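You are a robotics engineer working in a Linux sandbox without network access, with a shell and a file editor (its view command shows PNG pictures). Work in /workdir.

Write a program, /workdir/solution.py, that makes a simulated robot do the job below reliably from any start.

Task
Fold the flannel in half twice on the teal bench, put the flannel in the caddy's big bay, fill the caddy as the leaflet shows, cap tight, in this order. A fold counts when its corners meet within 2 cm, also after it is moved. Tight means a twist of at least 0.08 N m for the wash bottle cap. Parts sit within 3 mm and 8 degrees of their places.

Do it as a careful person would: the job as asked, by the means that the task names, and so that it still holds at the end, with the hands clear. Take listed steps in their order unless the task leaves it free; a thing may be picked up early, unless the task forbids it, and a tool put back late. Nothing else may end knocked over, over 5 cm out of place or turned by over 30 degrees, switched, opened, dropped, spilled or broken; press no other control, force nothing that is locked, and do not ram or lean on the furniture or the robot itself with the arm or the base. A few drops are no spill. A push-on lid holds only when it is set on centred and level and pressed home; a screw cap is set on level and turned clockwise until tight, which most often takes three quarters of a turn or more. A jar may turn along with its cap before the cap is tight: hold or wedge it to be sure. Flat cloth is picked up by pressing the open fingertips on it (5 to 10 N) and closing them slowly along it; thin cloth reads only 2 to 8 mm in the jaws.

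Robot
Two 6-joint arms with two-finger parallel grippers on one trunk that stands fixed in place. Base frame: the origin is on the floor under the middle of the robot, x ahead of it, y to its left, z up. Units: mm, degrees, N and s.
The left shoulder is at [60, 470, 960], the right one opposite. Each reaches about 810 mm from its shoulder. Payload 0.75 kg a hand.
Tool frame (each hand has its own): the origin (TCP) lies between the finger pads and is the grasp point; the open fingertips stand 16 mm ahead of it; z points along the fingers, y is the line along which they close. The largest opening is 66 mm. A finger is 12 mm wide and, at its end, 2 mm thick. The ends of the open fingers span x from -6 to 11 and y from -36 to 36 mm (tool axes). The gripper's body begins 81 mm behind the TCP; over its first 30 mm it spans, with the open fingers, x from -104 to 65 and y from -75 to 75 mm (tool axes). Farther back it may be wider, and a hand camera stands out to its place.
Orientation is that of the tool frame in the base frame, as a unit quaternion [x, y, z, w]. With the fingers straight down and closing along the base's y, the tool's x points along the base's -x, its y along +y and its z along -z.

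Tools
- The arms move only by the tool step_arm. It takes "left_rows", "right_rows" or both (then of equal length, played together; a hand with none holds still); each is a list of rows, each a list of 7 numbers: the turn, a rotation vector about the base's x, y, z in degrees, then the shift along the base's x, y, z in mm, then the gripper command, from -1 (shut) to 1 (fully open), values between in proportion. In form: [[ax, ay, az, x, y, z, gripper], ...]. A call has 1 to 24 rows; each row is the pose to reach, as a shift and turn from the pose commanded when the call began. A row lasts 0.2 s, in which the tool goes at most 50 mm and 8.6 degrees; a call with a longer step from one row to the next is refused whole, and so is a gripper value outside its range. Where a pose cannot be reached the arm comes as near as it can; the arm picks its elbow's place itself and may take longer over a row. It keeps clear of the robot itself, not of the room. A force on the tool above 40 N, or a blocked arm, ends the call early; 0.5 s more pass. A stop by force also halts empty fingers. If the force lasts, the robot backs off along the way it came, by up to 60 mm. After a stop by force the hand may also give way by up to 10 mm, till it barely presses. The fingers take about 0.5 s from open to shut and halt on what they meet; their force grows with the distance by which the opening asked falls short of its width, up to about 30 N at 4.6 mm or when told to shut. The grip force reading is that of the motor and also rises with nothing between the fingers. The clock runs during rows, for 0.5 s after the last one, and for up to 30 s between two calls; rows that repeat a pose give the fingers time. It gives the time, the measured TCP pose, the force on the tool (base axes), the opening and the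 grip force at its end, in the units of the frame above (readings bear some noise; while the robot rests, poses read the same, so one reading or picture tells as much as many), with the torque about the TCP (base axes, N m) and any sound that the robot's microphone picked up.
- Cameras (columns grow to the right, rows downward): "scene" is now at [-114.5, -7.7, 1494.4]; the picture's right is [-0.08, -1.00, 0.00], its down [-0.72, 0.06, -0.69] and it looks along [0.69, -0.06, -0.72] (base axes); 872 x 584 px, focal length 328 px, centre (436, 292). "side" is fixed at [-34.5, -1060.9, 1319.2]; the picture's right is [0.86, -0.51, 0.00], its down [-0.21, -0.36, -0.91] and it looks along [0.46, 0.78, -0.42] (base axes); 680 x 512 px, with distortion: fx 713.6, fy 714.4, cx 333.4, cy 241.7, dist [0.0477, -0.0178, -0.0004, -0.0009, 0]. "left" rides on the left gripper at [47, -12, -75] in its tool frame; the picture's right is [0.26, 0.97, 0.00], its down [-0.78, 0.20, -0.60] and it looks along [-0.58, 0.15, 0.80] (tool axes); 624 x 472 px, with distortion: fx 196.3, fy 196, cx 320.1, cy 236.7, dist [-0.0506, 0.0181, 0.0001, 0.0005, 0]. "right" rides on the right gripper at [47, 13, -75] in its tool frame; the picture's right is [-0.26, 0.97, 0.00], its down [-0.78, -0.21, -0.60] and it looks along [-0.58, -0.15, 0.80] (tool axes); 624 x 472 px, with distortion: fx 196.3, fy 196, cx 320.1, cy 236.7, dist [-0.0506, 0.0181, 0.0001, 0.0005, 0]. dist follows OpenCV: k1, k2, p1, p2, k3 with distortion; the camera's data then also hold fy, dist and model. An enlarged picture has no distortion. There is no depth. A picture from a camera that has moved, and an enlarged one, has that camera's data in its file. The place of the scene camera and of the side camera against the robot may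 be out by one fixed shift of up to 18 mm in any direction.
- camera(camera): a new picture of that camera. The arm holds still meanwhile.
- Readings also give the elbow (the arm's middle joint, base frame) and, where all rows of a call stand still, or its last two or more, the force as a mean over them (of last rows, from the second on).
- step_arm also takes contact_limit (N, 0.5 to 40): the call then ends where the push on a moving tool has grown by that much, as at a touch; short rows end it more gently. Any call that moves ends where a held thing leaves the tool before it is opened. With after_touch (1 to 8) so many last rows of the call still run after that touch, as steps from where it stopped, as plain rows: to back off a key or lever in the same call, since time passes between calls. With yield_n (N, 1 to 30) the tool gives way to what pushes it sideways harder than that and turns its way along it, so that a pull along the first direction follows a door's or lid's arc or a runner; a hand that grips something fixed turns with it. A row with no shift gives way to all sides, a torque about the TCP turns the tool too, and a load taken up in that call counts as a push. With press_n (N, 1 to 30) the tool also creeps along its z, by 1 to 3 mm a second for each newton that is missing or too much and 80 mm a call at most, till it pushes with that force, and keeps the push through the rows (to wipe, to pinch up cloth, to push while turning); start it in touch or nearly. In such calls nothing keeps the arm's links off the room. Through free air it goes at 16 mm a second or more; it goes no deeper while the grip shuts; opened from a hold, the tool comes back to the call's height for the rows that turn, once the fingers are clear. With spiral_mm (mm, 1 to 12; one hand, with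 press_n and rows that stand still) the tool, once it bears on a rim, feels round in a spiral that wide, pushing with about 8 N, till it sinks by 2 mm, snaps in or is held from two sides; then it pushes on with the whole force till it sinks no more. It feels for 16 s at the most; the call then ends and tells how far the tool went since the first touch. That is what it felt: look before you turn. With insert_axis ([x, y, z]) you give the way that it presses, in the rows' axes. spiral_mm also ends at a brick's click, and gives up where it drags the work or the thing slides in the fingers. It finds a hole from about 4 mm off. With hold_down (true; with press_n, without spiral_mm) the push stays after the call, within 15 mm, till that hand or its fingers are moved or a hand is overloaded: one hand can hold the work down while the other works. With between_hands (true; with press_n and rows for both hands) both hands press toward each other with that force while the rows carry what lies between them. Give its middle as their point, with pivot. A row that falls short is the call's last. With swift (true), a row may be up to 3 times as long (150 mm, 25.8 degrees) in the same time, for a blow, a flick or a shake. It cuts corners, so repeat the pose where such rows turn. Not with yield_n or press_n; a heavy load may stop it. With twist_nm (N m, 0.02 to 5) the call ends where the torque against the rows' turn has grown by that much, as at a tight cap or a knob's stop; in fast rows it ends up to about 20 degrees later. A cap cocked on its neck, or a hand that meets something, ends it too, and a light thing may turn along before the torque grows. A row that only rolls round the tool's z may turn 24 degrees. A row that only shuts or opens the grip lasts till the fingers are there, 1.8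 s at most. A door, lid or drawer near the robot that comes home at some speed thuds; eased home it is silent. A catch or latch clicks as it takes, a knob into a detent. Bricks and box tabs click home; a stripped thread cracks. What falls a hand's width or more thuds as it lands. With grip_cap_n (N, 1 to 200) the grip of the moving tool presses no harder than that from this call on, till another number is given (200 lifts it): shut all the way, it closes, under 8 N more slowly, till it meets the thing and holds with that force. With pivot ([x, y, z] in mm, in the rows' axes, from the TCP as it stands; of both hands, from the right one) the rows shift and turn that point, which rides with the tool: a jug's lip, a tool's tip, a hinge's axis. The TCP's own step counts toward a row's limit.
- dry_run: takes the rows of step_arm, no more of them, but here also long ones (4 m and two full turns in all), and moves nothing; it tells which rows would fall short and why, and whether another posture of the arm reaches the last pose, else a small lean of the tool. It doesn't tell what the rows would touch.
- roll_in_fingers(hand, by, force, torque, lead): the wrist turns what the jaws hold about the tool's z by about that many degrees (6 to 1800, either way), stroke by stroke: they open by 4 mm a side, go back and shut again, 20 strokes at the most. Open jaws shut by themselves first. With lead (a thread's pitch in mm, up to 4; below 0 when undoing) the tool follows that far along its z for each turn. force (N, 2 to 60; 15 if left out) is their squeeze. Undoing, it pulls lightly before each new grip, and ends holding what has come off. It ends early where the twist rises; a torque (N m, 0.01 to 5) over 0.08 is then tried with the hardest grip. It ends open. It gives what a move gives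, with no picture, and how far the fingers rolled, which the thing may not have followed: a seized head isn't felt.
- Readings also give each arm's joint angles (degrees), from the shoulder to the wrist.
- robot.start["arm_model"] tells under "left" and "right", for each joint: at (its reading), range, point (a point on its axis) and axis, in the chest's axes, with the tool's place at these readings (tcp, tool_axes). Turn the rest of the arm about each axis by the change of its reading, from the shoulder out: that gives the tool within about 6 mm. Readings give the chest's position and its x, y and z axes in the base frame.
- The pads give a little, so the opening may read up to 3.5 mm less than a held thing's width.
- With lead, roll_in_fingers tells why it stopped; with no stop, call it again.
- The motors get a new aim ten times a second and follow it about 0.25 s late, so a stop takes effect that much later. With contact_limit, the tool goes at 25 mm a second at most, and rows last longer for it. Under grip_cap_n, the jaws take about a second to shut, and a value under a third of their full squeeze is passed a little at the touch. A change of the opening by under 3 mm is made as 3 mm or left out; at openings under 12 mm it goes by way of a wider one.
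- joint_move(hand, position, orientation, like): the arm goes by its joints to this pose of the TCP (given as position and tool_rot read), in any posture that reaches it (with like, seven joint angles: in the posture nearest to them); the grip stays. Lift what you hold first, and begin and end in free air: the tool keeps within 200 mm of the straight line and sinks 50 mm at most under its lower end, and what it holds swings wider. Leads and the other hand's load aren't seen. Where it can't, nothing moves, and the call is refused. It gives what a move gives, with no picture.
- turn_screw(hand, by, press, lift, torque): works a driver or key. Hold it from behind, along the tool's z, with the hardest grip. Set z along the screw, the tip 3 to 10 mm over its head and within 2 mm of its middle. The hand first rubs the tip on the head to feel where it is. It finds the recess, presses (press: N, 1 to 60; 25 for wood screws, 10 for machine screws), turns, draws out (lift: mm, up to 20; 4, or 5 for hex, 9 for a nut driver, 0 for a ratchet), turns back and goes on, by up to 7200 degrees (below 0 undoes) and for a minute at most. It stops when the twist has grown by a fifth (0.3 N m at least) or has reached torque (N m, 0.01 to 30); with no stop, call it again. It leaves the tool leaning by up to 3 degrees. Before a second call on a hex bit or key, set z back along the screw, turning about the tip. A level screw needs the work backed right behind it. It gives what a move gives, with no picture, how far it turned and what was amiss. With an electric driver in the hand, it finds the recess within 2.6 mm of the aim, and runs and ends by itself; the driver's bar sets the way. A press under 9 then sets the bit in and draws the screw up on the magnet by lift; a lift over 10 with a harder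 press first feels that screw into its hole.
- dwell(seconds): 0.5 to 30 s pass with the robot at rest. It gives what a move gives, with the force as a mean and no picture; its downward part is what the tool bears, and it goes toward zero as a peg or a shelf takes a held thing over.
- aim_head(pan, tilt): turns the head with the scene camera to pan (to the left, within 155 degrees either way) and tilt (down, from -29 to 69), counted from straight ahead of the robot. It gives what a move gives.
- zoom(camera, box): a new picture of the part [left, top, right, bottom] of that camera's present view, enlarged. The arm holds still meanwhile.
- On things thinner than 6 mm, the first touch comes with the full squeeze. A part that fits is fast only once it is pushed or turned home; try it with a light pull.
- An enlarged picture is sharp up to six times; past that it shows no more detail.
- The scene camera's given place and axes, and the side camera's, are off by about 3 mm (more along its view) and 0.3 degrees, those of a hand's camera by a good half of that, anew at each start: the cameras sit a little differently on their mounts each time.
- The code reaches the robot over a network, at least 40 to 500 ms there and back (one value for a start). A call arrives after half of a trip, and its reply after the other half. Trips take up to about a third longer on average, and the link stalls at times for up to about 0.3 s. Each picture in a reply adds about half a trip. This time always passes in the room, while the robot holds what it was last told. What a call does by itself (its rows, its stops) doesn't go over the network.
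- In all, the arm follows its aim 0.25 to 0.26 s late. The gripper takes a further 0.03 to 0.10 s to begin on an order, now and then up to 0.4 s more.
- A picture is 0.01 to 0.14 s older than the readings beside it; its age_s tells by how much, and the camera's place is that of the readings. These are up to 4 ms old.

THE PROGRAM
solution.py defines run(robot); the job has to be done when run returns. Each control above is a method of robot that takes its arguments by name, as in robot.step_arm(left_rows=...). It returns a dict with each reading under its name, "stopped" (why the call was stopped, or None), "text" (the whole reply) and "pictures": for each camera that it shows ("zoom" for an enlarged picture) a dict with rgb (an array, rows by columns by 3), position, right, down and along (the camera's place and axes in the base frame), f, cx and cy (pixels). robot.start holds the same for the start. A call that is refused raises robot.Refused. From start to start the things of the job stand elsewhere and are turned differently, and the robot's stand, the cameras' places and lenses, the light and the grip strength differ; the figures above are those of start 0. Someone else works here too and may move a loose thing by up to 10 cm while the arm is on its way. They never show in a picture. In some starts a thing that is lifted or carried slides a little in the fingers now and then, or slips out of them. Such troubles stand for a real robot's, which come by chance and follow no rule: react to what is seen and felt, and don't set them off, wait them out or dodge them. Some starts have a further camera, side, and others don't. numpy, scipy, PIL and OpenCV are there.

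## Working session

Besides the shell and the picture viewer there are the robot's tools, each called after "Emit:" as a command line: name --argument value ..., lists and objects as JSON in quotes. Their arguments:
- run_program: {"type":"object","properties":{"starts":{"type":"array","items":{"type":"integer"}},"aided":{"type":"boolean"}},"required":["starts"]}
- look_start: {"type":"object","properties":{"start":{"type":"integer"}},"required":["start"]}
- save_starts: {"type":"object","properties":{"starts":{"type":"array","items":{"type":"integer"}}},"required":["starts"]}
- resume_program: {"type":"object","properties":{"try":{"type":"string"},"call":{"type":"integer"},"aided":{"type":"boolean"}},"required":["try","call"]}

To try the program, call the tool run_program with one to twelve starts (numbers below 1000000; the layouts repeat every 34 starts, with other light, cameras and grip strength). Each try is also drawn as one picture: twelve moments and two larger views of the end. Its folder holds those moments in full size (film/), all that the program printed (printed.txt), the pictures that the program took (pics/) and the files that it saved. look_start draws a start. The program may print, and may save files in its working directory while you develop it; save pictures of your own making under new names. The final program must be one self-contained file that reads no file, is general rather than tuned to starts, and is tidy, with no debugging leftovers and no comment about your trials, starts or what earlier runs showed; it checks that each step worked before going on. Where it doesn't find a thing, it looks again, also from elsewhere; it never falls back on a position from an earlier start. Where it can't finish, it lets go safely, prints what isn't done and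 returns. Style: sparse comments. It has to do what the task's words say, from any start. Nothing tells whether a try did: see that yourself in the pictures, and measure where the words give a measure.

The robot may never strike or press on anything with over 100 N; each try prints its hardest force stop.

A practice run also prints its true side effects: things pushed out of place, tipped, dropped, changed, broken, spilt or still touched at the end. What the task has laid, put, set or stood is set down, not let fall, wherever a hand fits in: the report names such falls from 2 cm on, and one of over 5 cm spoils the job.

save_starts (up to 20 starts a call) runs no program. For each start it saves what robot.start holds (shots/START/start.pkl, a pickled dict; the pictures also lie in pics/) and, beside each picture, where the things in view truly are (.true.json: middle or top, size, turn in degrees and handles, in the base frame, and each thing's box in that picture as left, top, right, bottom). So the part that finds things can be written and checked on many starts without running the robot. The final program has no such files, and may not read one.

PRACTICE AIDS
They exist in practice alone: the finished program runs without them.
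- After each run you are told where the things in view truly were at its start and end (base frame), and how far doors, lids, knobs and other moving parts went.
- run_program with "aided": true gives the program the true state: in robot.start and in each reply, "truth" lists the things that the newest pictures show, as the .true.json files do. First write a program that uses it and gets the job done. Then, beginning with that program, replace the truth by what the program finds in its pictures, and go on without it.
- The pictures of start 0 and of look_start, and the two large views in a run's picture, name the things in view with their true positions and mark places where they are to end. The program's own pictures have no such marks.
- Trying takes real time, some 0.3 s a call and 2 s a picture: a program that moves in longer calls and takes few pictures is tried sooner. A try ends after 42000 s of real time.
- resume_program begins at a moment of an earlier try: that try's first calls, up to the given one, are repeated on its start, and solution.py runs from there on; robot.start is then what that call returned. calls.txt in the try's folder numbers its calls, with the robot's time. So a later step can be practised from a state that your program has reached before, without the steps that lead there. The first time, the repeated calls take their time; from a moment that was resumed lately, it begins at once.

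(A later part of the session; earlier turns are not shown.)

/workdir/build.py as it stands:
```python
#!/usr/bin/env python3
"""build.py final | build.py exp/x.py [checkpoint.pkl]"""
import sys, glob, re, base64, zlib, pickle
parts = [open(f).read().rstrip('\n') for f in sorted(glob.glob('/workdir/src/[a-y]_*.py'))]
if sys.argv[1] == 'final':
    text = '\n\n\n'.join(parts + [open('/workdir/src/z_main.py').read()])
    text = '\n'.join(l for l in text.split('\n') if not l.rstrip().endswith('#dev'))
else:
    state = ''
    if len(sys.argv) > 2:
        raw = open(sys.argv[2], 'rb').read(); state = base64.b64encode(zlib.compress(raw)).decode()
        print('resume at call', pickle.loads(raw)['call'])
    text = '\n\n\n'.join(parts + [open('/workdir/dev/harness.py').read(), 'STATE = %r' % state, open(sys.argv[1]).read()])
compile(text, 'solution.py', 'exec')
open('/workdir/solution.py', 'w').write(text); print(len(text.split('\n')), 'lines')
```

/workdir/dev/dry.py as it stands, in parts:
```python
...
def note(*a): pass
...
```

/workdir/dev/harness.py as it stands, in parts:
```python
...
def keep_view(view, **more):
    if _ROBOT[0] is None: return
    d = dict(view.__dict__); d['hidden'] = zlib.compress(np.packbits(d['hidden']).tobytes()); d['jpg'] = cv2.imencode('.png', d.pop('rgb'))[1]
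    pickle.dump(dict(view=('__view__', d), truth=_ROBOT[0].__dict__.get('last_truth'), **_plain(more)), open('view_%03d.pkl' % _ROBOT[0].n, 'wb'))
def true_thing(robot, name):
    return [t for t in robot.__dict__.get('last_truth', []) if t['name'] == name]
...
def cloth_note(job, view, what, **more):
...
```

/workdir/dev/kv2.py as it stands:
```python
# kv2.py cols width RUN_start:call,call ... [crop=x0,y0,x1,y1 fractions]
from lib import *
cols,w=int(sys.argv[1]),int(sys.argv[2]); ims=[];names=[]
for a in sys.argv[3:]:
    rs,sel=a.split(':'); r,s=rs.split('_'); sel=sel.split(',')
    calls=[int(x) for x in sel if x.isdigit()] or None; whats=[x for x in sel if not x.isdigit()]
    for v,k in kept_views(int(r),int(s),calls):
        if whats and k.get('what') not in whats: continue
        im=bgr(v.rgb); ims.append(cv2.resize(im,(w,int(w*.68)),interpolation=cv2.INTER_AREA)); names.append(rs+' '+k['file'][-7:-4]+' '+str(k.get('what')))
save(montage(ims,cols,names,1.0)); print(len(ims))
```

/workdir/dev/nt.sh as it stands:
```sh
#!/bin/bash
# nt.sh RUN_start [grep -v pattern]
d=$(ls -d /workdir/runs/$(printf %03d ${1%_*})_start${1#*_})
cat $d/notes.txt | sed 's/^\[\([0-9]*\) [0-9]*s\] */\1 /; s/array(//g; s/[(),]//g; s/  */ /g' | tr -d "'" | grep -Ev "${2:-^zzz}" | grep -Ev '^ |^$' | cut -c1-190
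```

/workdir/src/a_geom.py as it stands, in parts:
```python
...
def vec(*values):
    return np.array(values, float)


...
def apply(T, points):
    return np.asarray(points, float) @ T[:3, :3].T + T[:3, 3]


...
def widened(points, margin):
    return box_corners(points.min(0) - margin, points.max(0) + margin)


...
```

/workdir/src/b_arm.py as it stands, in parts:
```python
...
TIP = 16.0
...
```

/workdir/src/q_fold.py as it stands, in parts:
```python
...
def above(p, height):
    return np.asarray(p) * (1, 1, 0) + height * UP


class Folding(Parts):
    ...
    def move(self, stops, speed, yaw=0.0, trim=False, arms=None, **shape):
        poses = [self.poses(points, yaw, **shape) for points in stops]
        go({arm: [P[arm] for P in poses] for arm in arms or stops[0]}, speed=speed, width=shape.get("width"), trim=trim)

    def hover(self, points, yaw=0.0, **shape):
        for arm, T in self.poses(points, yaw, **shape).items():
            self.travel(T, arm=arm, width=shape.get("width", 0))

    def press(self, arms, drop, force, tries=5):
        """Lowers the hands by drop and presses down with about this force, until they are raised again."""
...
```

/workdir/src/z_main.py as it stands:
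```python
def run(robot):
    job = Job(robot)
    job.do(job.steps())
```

View /workdir/tmp/a.png

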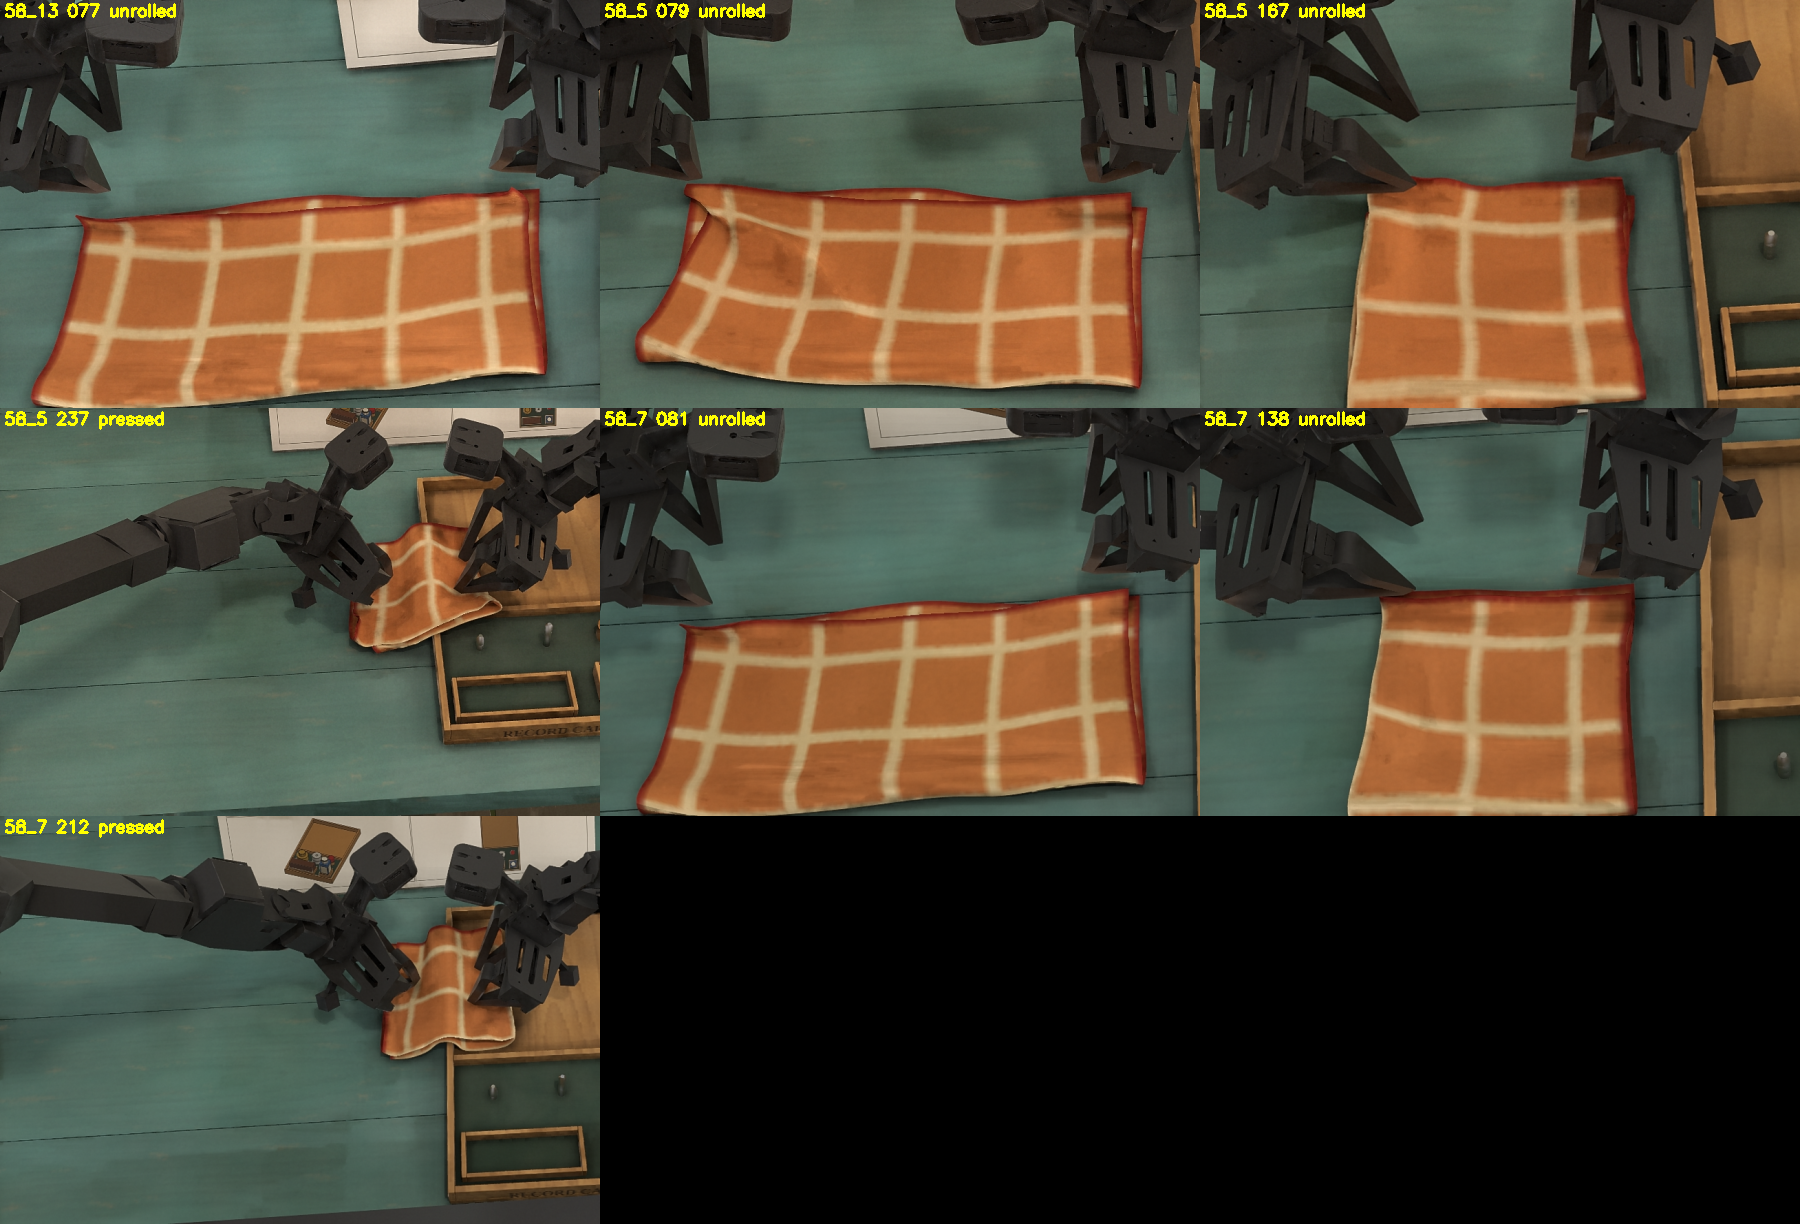

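```bash
cd /workdir && dev/nt.sh 58_7 | awk '$1>=74 && $1<=94' | cut -c1-200; dev/nt.sh 58_7 | awk '$1>=130 && $1<=153' | cut -c1-200; cat dev/calls.py; cd dev; python3 calls.py 58_7 81 89 right | cut -c1-220
```

```text
74 corner left [444.34 371.37] [-0. 0.7]
75 corner right [449.33 67.77] [2.1 0.7]
76 TRUE over [[383 371 12] [391 76 13] [451 69 1] [443 371 3]] top 27.00 AB 61 DC 62 max 310
76 over 0.81 [[449.4 371.9] [449.1 73.9]] [[-5.0 -0.5] [0.3 -6.1]] -2.45 -0.13
76 CHECKPOINT over1
79 press [left 1.7 push 4.0 f 3.3 [ 1. -0.2] right -0.0 push 4.0 f 4.3 [ -8.1 -10.4]]
81 TRUE unrolled [[437 370 17] [448 75 13] [450 69 1] [443 371 1]] top 19.00 AB 17 DC 14 max 302
84 press [left 0.6 push 6.0 f 10.9 [-3.9 2.4] right -1.2 push 6.0 f 5.2 [-7.6 -9.9]]
88 press [left -0.1 push 6.0 f 8.1 [-1.3 1.1] right -2.6 push 6.0 f 5.3 [ -8.9 -11.3]]
89 CHECKPOINT fold1
94 outline [[306.0 365.0] [305.0 64.0] [453.0 78.0] [442.0 372.0]] [150.5 308.03] 2.02
94 TRUE flannel [[436 370 17] [448 76 13] [451 70 1] [442 372 1]] top 19.00 AB 17 DC 14 max 302
130 corner left [444.6 219.5] [-1.4 -0.7]
131 corner right [446.12 70.64] [ 0. -0.7]
132 TRUE over [[445 70 6] [410 72 16] [413 75 12] [440 78 2]] top 33.00 AB 10 DC 6 max 36
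132 over 0.76 [[456.3 221.0] [444.4 69.7]] [[-11.7 -1.5] [1.7 0.9]] 0.27 0.57
132 CHECKPOINT over2
135 press [left 2.2 push 4.0 f 4.1 [-3.3 1.1] right 2.3 push 4.0 f 3.0 [-5.7 -7.4]]
136 press [right 2.4 push 5.0 f 2.1 [2.4 3. ]]
138 TRUE unrolled [[445 71 2] [455 71 11] [446 72 14] [440 79 1]] top 23.00 AB 9 DC 10 max 20
143 press [right 1.3 push 6.0 f 6.9 [-7.8 -9.9]]
147 press [right -1.6 push 6.0 f 2.9 [-4.4 -4.6]]
148 CHECKPOINT fold2
153 follow 0.92 905 [-0.08 0. 0.05 -0.03 0.02 -0. ]
153 packet 0.50224686 [[-149.0 285.0] [-150.0 139.0] [-0.0 146.0] [-1.0 292.0]] [158.3 148.42] 1.36 -42.36
153 TRUE packet [[446 72 3] [456 72 11] [447 73 13] [441 80 1]] top 23.00 AB 10 DC 9 max 20
import sys,pickle,glob,numpy as np
np.set_printoptions(linewidth=200,suppress=True,precision=1)
a=sys.argv[1].split('_'); d=sorted(glob.glob(f'/workdir/runs/{int(a[0]):03d}_*'+('start'+a[1] if len(a)>1 else '')))[0]
lo,hi=int(sys.argv[2]),int(sys.argv[3]); sides=sys.argv[4].split(',') if len(sys.argv)>4 else ['right']
for n,name,kw,r in pickle.load(open(d+'/log.pkl','rb')):
    if lo<=n<=hi:
        s=''
        for side in sides:
            rows=kw.get(side+'_rows')
            if rows: s+=f' {side[0]}rows{len(rows)} last{np.array(rows[-1])}'
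            if side+'_position' in r: s+=f" pos{np.array(r[side+'_position'])} w{r[side+'_width']} gf{r[side+'_grasp_force']} F{np.array(r[side+'_wrist_force'])} j6={r[side+'_joint angles'][-1]}"
        print(n,name,{k:v for k,v in kw.items() if 'rows' not in k and k not in('position','orientation','like','box')},s,r.get('stopped') or '', r.get('sound') or '')
81 zoom {'camera': 'scene'}   
82 step_arm {}  rrows5 last[ -4.7   8.5  -0.5 -16.2 -22.9 -13.2  -0.6] pos[439.5  76.6 797.9] w12.6 gf0.0 F[ 7.   8.5 -3.5] j6=-51.7  
83 step_arm {}  rrows1 last[ -0.6   0.4   0.8  -6.    4.1 -27.4  -0.6] pos[438.8  77.5 785.9] w12.6 gf0.1 F[ -8.8 -10.7   1.7] j6=-51.7  
84 step_arm {}  rrows4 last[ -0.9   0.3   0.2  -1.7  -2.3 -30.   -0.6] pos[438.1  77.8 764.3] w12.6 gf0.3 F[-7.6 -9.9  6.9] j6=-52.6  
85 step_arm {}  rrows6 last[ 1.6 -0.7 -0.9  6.7 -0.5 57.3 -0.6] pos[437.4  78.  795.3] w12.6 gf0.0 F[ 3.1  3.6 -4.4] j6=-51.0  
86 step_arm {}  rrows4 last[-2.5 -0.5 -0.   1.6 -5.8  4.2 -0.6] pos[439.5  71.4 799.5] w12.6 gf0.0 F[ 6.4  5.8 -3.6] j6=-49.2  
87 step_arm {}  rrows1 last[ -1.9   1.5   0.3  -5.4  -4.9 -37.7  -0.6] pos[439.5  70.5 785.9] w12.6 gf0.0 F[0.8 1.8 2. ] j6=-49.5  
88 step_arm {}  rrows4 last[ -0.3  -0.2   0.    1.6  -0.6 -24.7  -0.6] pos[439.2  68.3 762.6] w12.8 gf0.1 F[ -8.9 -11.3   7.3] j6=-50.4  
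89 step_arm {}  rrows6 last[ 1.8 -1.  -0.3  2.2  4.2 59.  -0.6] pos[438.   68.7 795.4] w12.6 gf0.1 F[-1.  -1.3 -3.3] j6=-49.5  
```

```bash
cd /workdir && cat > exp/g2.py <<'E'
def experiment(job):
    L, R = job.hands
    def corners():
        f = true_thing(job.robot, 'flannel')[0]
        return np.array(f['own_corners']) + job.off
    def look(what):
        for a, k in ((L, 0), (R, 1)):
            v = a.look(widened(P[k][None], 32)); cloth_note(job, v, what) if k else keep_view(v, what=what)
    P = np.array([[436, 370, 757], [448, 76, 753]], float)
    def at(offs, h):
        return {L: above(P[0] + offs[0], h), R: above(P[1] + offs[1], h)}
    job.hover(at((vec(-10, -4, 0), vec(-1, 4, 0)), 45), width=0)
    look('before'); P = corners()
    def pat(offs, force=6):
        job.move([at(offs, 32)], 80, width=0); job.move([at(offs, 22)], 60, 0, True, width=0)
        job.press(job.hands, 22, force, 1)
        note('at', [apply(a.T, (4, 0, TIP)) for a in job.hands])
        look('pressed')
        job.move([at(offs, 45)], 80, width=0)
        look('after')
    pat((vec(-8, -4, 0), vec(-8, 4, 0)))
    pat((vec(-1, -4, 0), vec(-1, 4, 0)))
    pat((vec(5, -4, 0), vec(5, 2, 0)))
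    pat((vec(5, 0, 0), vec(3, -3, 0)), 12)
E
./build.py exp/g2.py runs/058_start7/ck_fold1.pkl
```

```text
resume at call 89
2217 lines
```

Emit:
resume_program --try "058_start7" --call 89 --aided true

```text
start 7: the program ran to its end; ended at 162 s after 36 calls; force stops 0; side effects: none; picture: runs/059_start7/film.png
truly, at the start (base frame, mm): flannel middle [402.0, 266.0, 741.0], its own corners [[246.0, 423.0, 741.0], [245.0, 121.0, 741.0], [549.0, 115.0, 741.0], [549.0, 417.0, 743.0]], 100% lying open; teal bench top [520.0, 80.0, 740.0], turned -90.0 degrees; caddy's big bay top [451.0, -70.0, 748.0], turned -90.0 degrees; velvet record brush middle [242.0, -269.0, 758.0], turned -115.0 degrees; record wash bottle middle [383.0, -223.0, 780.0], turned -107.0 degrees; record weight middle [517.0, -308.0, 758.0], turned -141.0 degrees; spindle adapter middle [575.0, -392.0, 749.0], turned -51.0 degrees; spindle adapter middle [320.0, -273.0, 749.0], turned -163.0 degrees; stylus brush middle [401.0, -404.0, 760.0], turned 43.0 degrees; wash bottle cap middle [670.0, -215.0, 749.0], turned -3.0 degrees; brush stand middle [495.0, -235.0, 749.0], turned 180.0 degrees; record care caddy middle [385.0, -70.0, 761.0], turned -90.0 degrees
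truly, at the end (base frame, mm): flannel middle [375.0, 220.0, 743.0], its own corners [[448.0, 365.0, 742.0], [447.0, 79.0, 752.0], [450.0, 73.0, 741.0], [439.0, 372.0, 741.0]], 51% lying open; teal bench top [520.0, 80.0, 740.0], turned -90.0 degrees; caddy's big bay top [451.0, -70.0, 748.0], turned -90.0 degrees; velvet record brush middle [242.0, -269.0, 758.0], turned -115.0 degrees; record wash bottle middle [383.0, -223.0, 780.0], turned -107.0 degrees; record weight middle [517.0, -308.0, 758.0], turned -141.0 degrees; spindle adapter middle [575.0, -392.0, 749.0], turned -51.0 degrees; spindle adapter middle [320.0, -273.0, 749.0], turned -163.0 degrees; stylus brush middle [401.0, -404.0, 760.0], turned 43.0 degrees; wash bottle cap middle [670.0, -215.0, 749.0], turned -3.0 degrees; record care caddy middle [385.0, -70.0, 761.0], turned -90.0 degrees; leaflet middle [698.0, 66.0, 873.0], turned -88.0 degrees; brush stand middle [495.0, -235.0, 749.0], turned 180.0 degrees
```

```bash
cd /workdir && dev/nt.sh 59_7 'sight|settle|survey' | cut -c1-230; cd dev && python3 kv2.py 4 400 59_7:before,after
```

```text
93 TRUE before [[436 370 17] [448 76 13] [451 70 1] [442 372 1]] top 19.00 AB 17 DC 14 max 302
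96 press [left 0.2 push 6.0 f 4.1 [0.7 1.1] right -1.2 push 6.0 f 4.5 [-7.7 -8.7]]
96 at [[428.29 365.41 741.23] [441.3 77.45 741.7 ]]
98 TRUE pressed [[441 368 15] [454 79 6] [452 72 0] [444 369 0]] top 19.00 AB 15 DC 9 max 297
101 TRUE after [[441 369 16] [449 77 13] [452 71 1] [441 371 1]] top 19.00 AB 15 DC 14 max 300
104 press [left -0.5 push 6.0 f 3.2 [-2.1 0.1] right -0.7 push 6.0 f 1.4 [-1.9 -1.3]]
104 at [[435.48 366.57 740.6 ] [447.56 78.77 742.43]]
106 TRUE pressed [[448 357 4] [453 78 3] [452 71 1] [442 368 0]] top 18.00 AB 13 DC 7 max 297
109 TRUE after [[450 362 2] [449 76 13] [451 70 1] [441 370 1]] top 19.00 AB 12 DC 14 max 300
112 press [left -0.2 push 6.0 f 2.8 [-0.3 0.4] right -2.1 push 6.0 f 4.3 [-9.7 -9.7]]
112 at [[440.72 367.61 740.76] [453.47 76.04 741.08]]
114 TRUE pressed [[450 362 1] [450 78 4] [453 73 0] [442 370 0]] top 18.00 AB 11 DC 7 max 297
117 TRUE after [[450 363 2] [449 77 12] [452 71 1] [441 370 1]] top 19.00 AB 11 DC 13 max 299
120 press [left -1.3 push 12.0 f 7.8 [-1. 1.1] right -2.8 push 12.0 f 12.0 [-13.7 -15.6]]
120 at [[437.99 371.18 739.67] [449.28 68.24 740.04]]
122 TRUE pressed [[451 362 1] [449 77 12] [452 71 1] [442 370 0]] top 18.00 AB 12 DC 13 max 299
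125 TRUE after [[450 363 2] [449 77 12] [452 71 1] [441 370 1]] top 19.00 AB 11 DC 13 max 299
125 END wall 55.75 cpu 1.89
10
```

View /workdir/tmp/a.png

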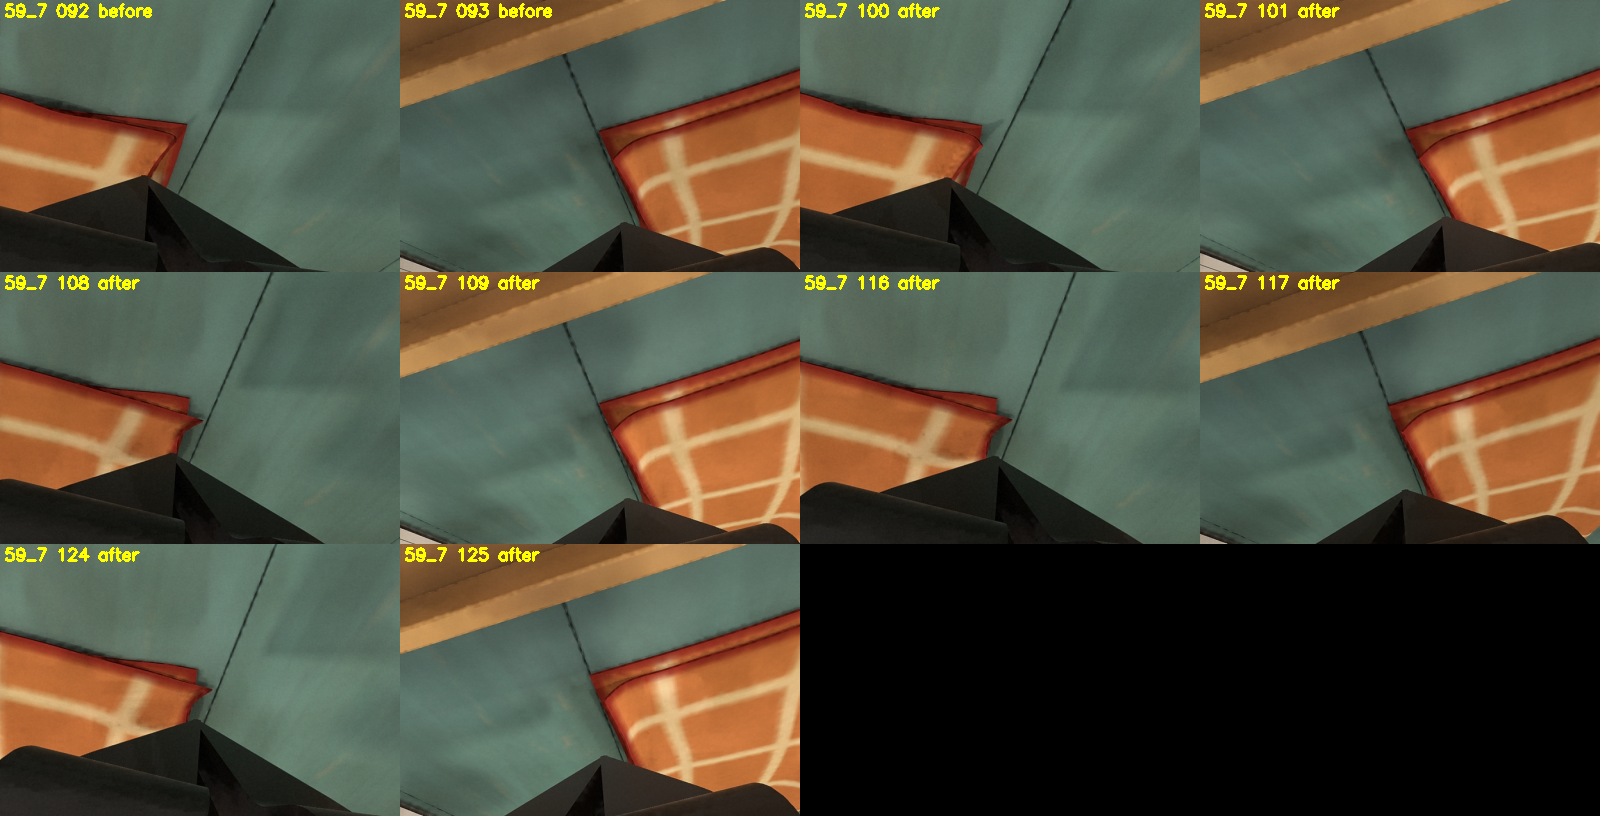

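```bash
cd /workdir; ls; wc -l src/*.py
```

```text
build.py
dev
exp
mont.py
pics
runs
shots
show.py
solution.py
src
start0
tmp
tools_m.py
   239 src/a_geom.py
   317 src/b_arm.py
   224 src/c_fit.py
   181 src/d_shapes.py
    76 src/e_room.py
   109 src/f_flannel.py
   105 src/m_bench.py
   403 src/p_parts.py
   401 src/q_fold.py
    22 src/y_job.py
     3 src/z_main.py
  2080 total
```

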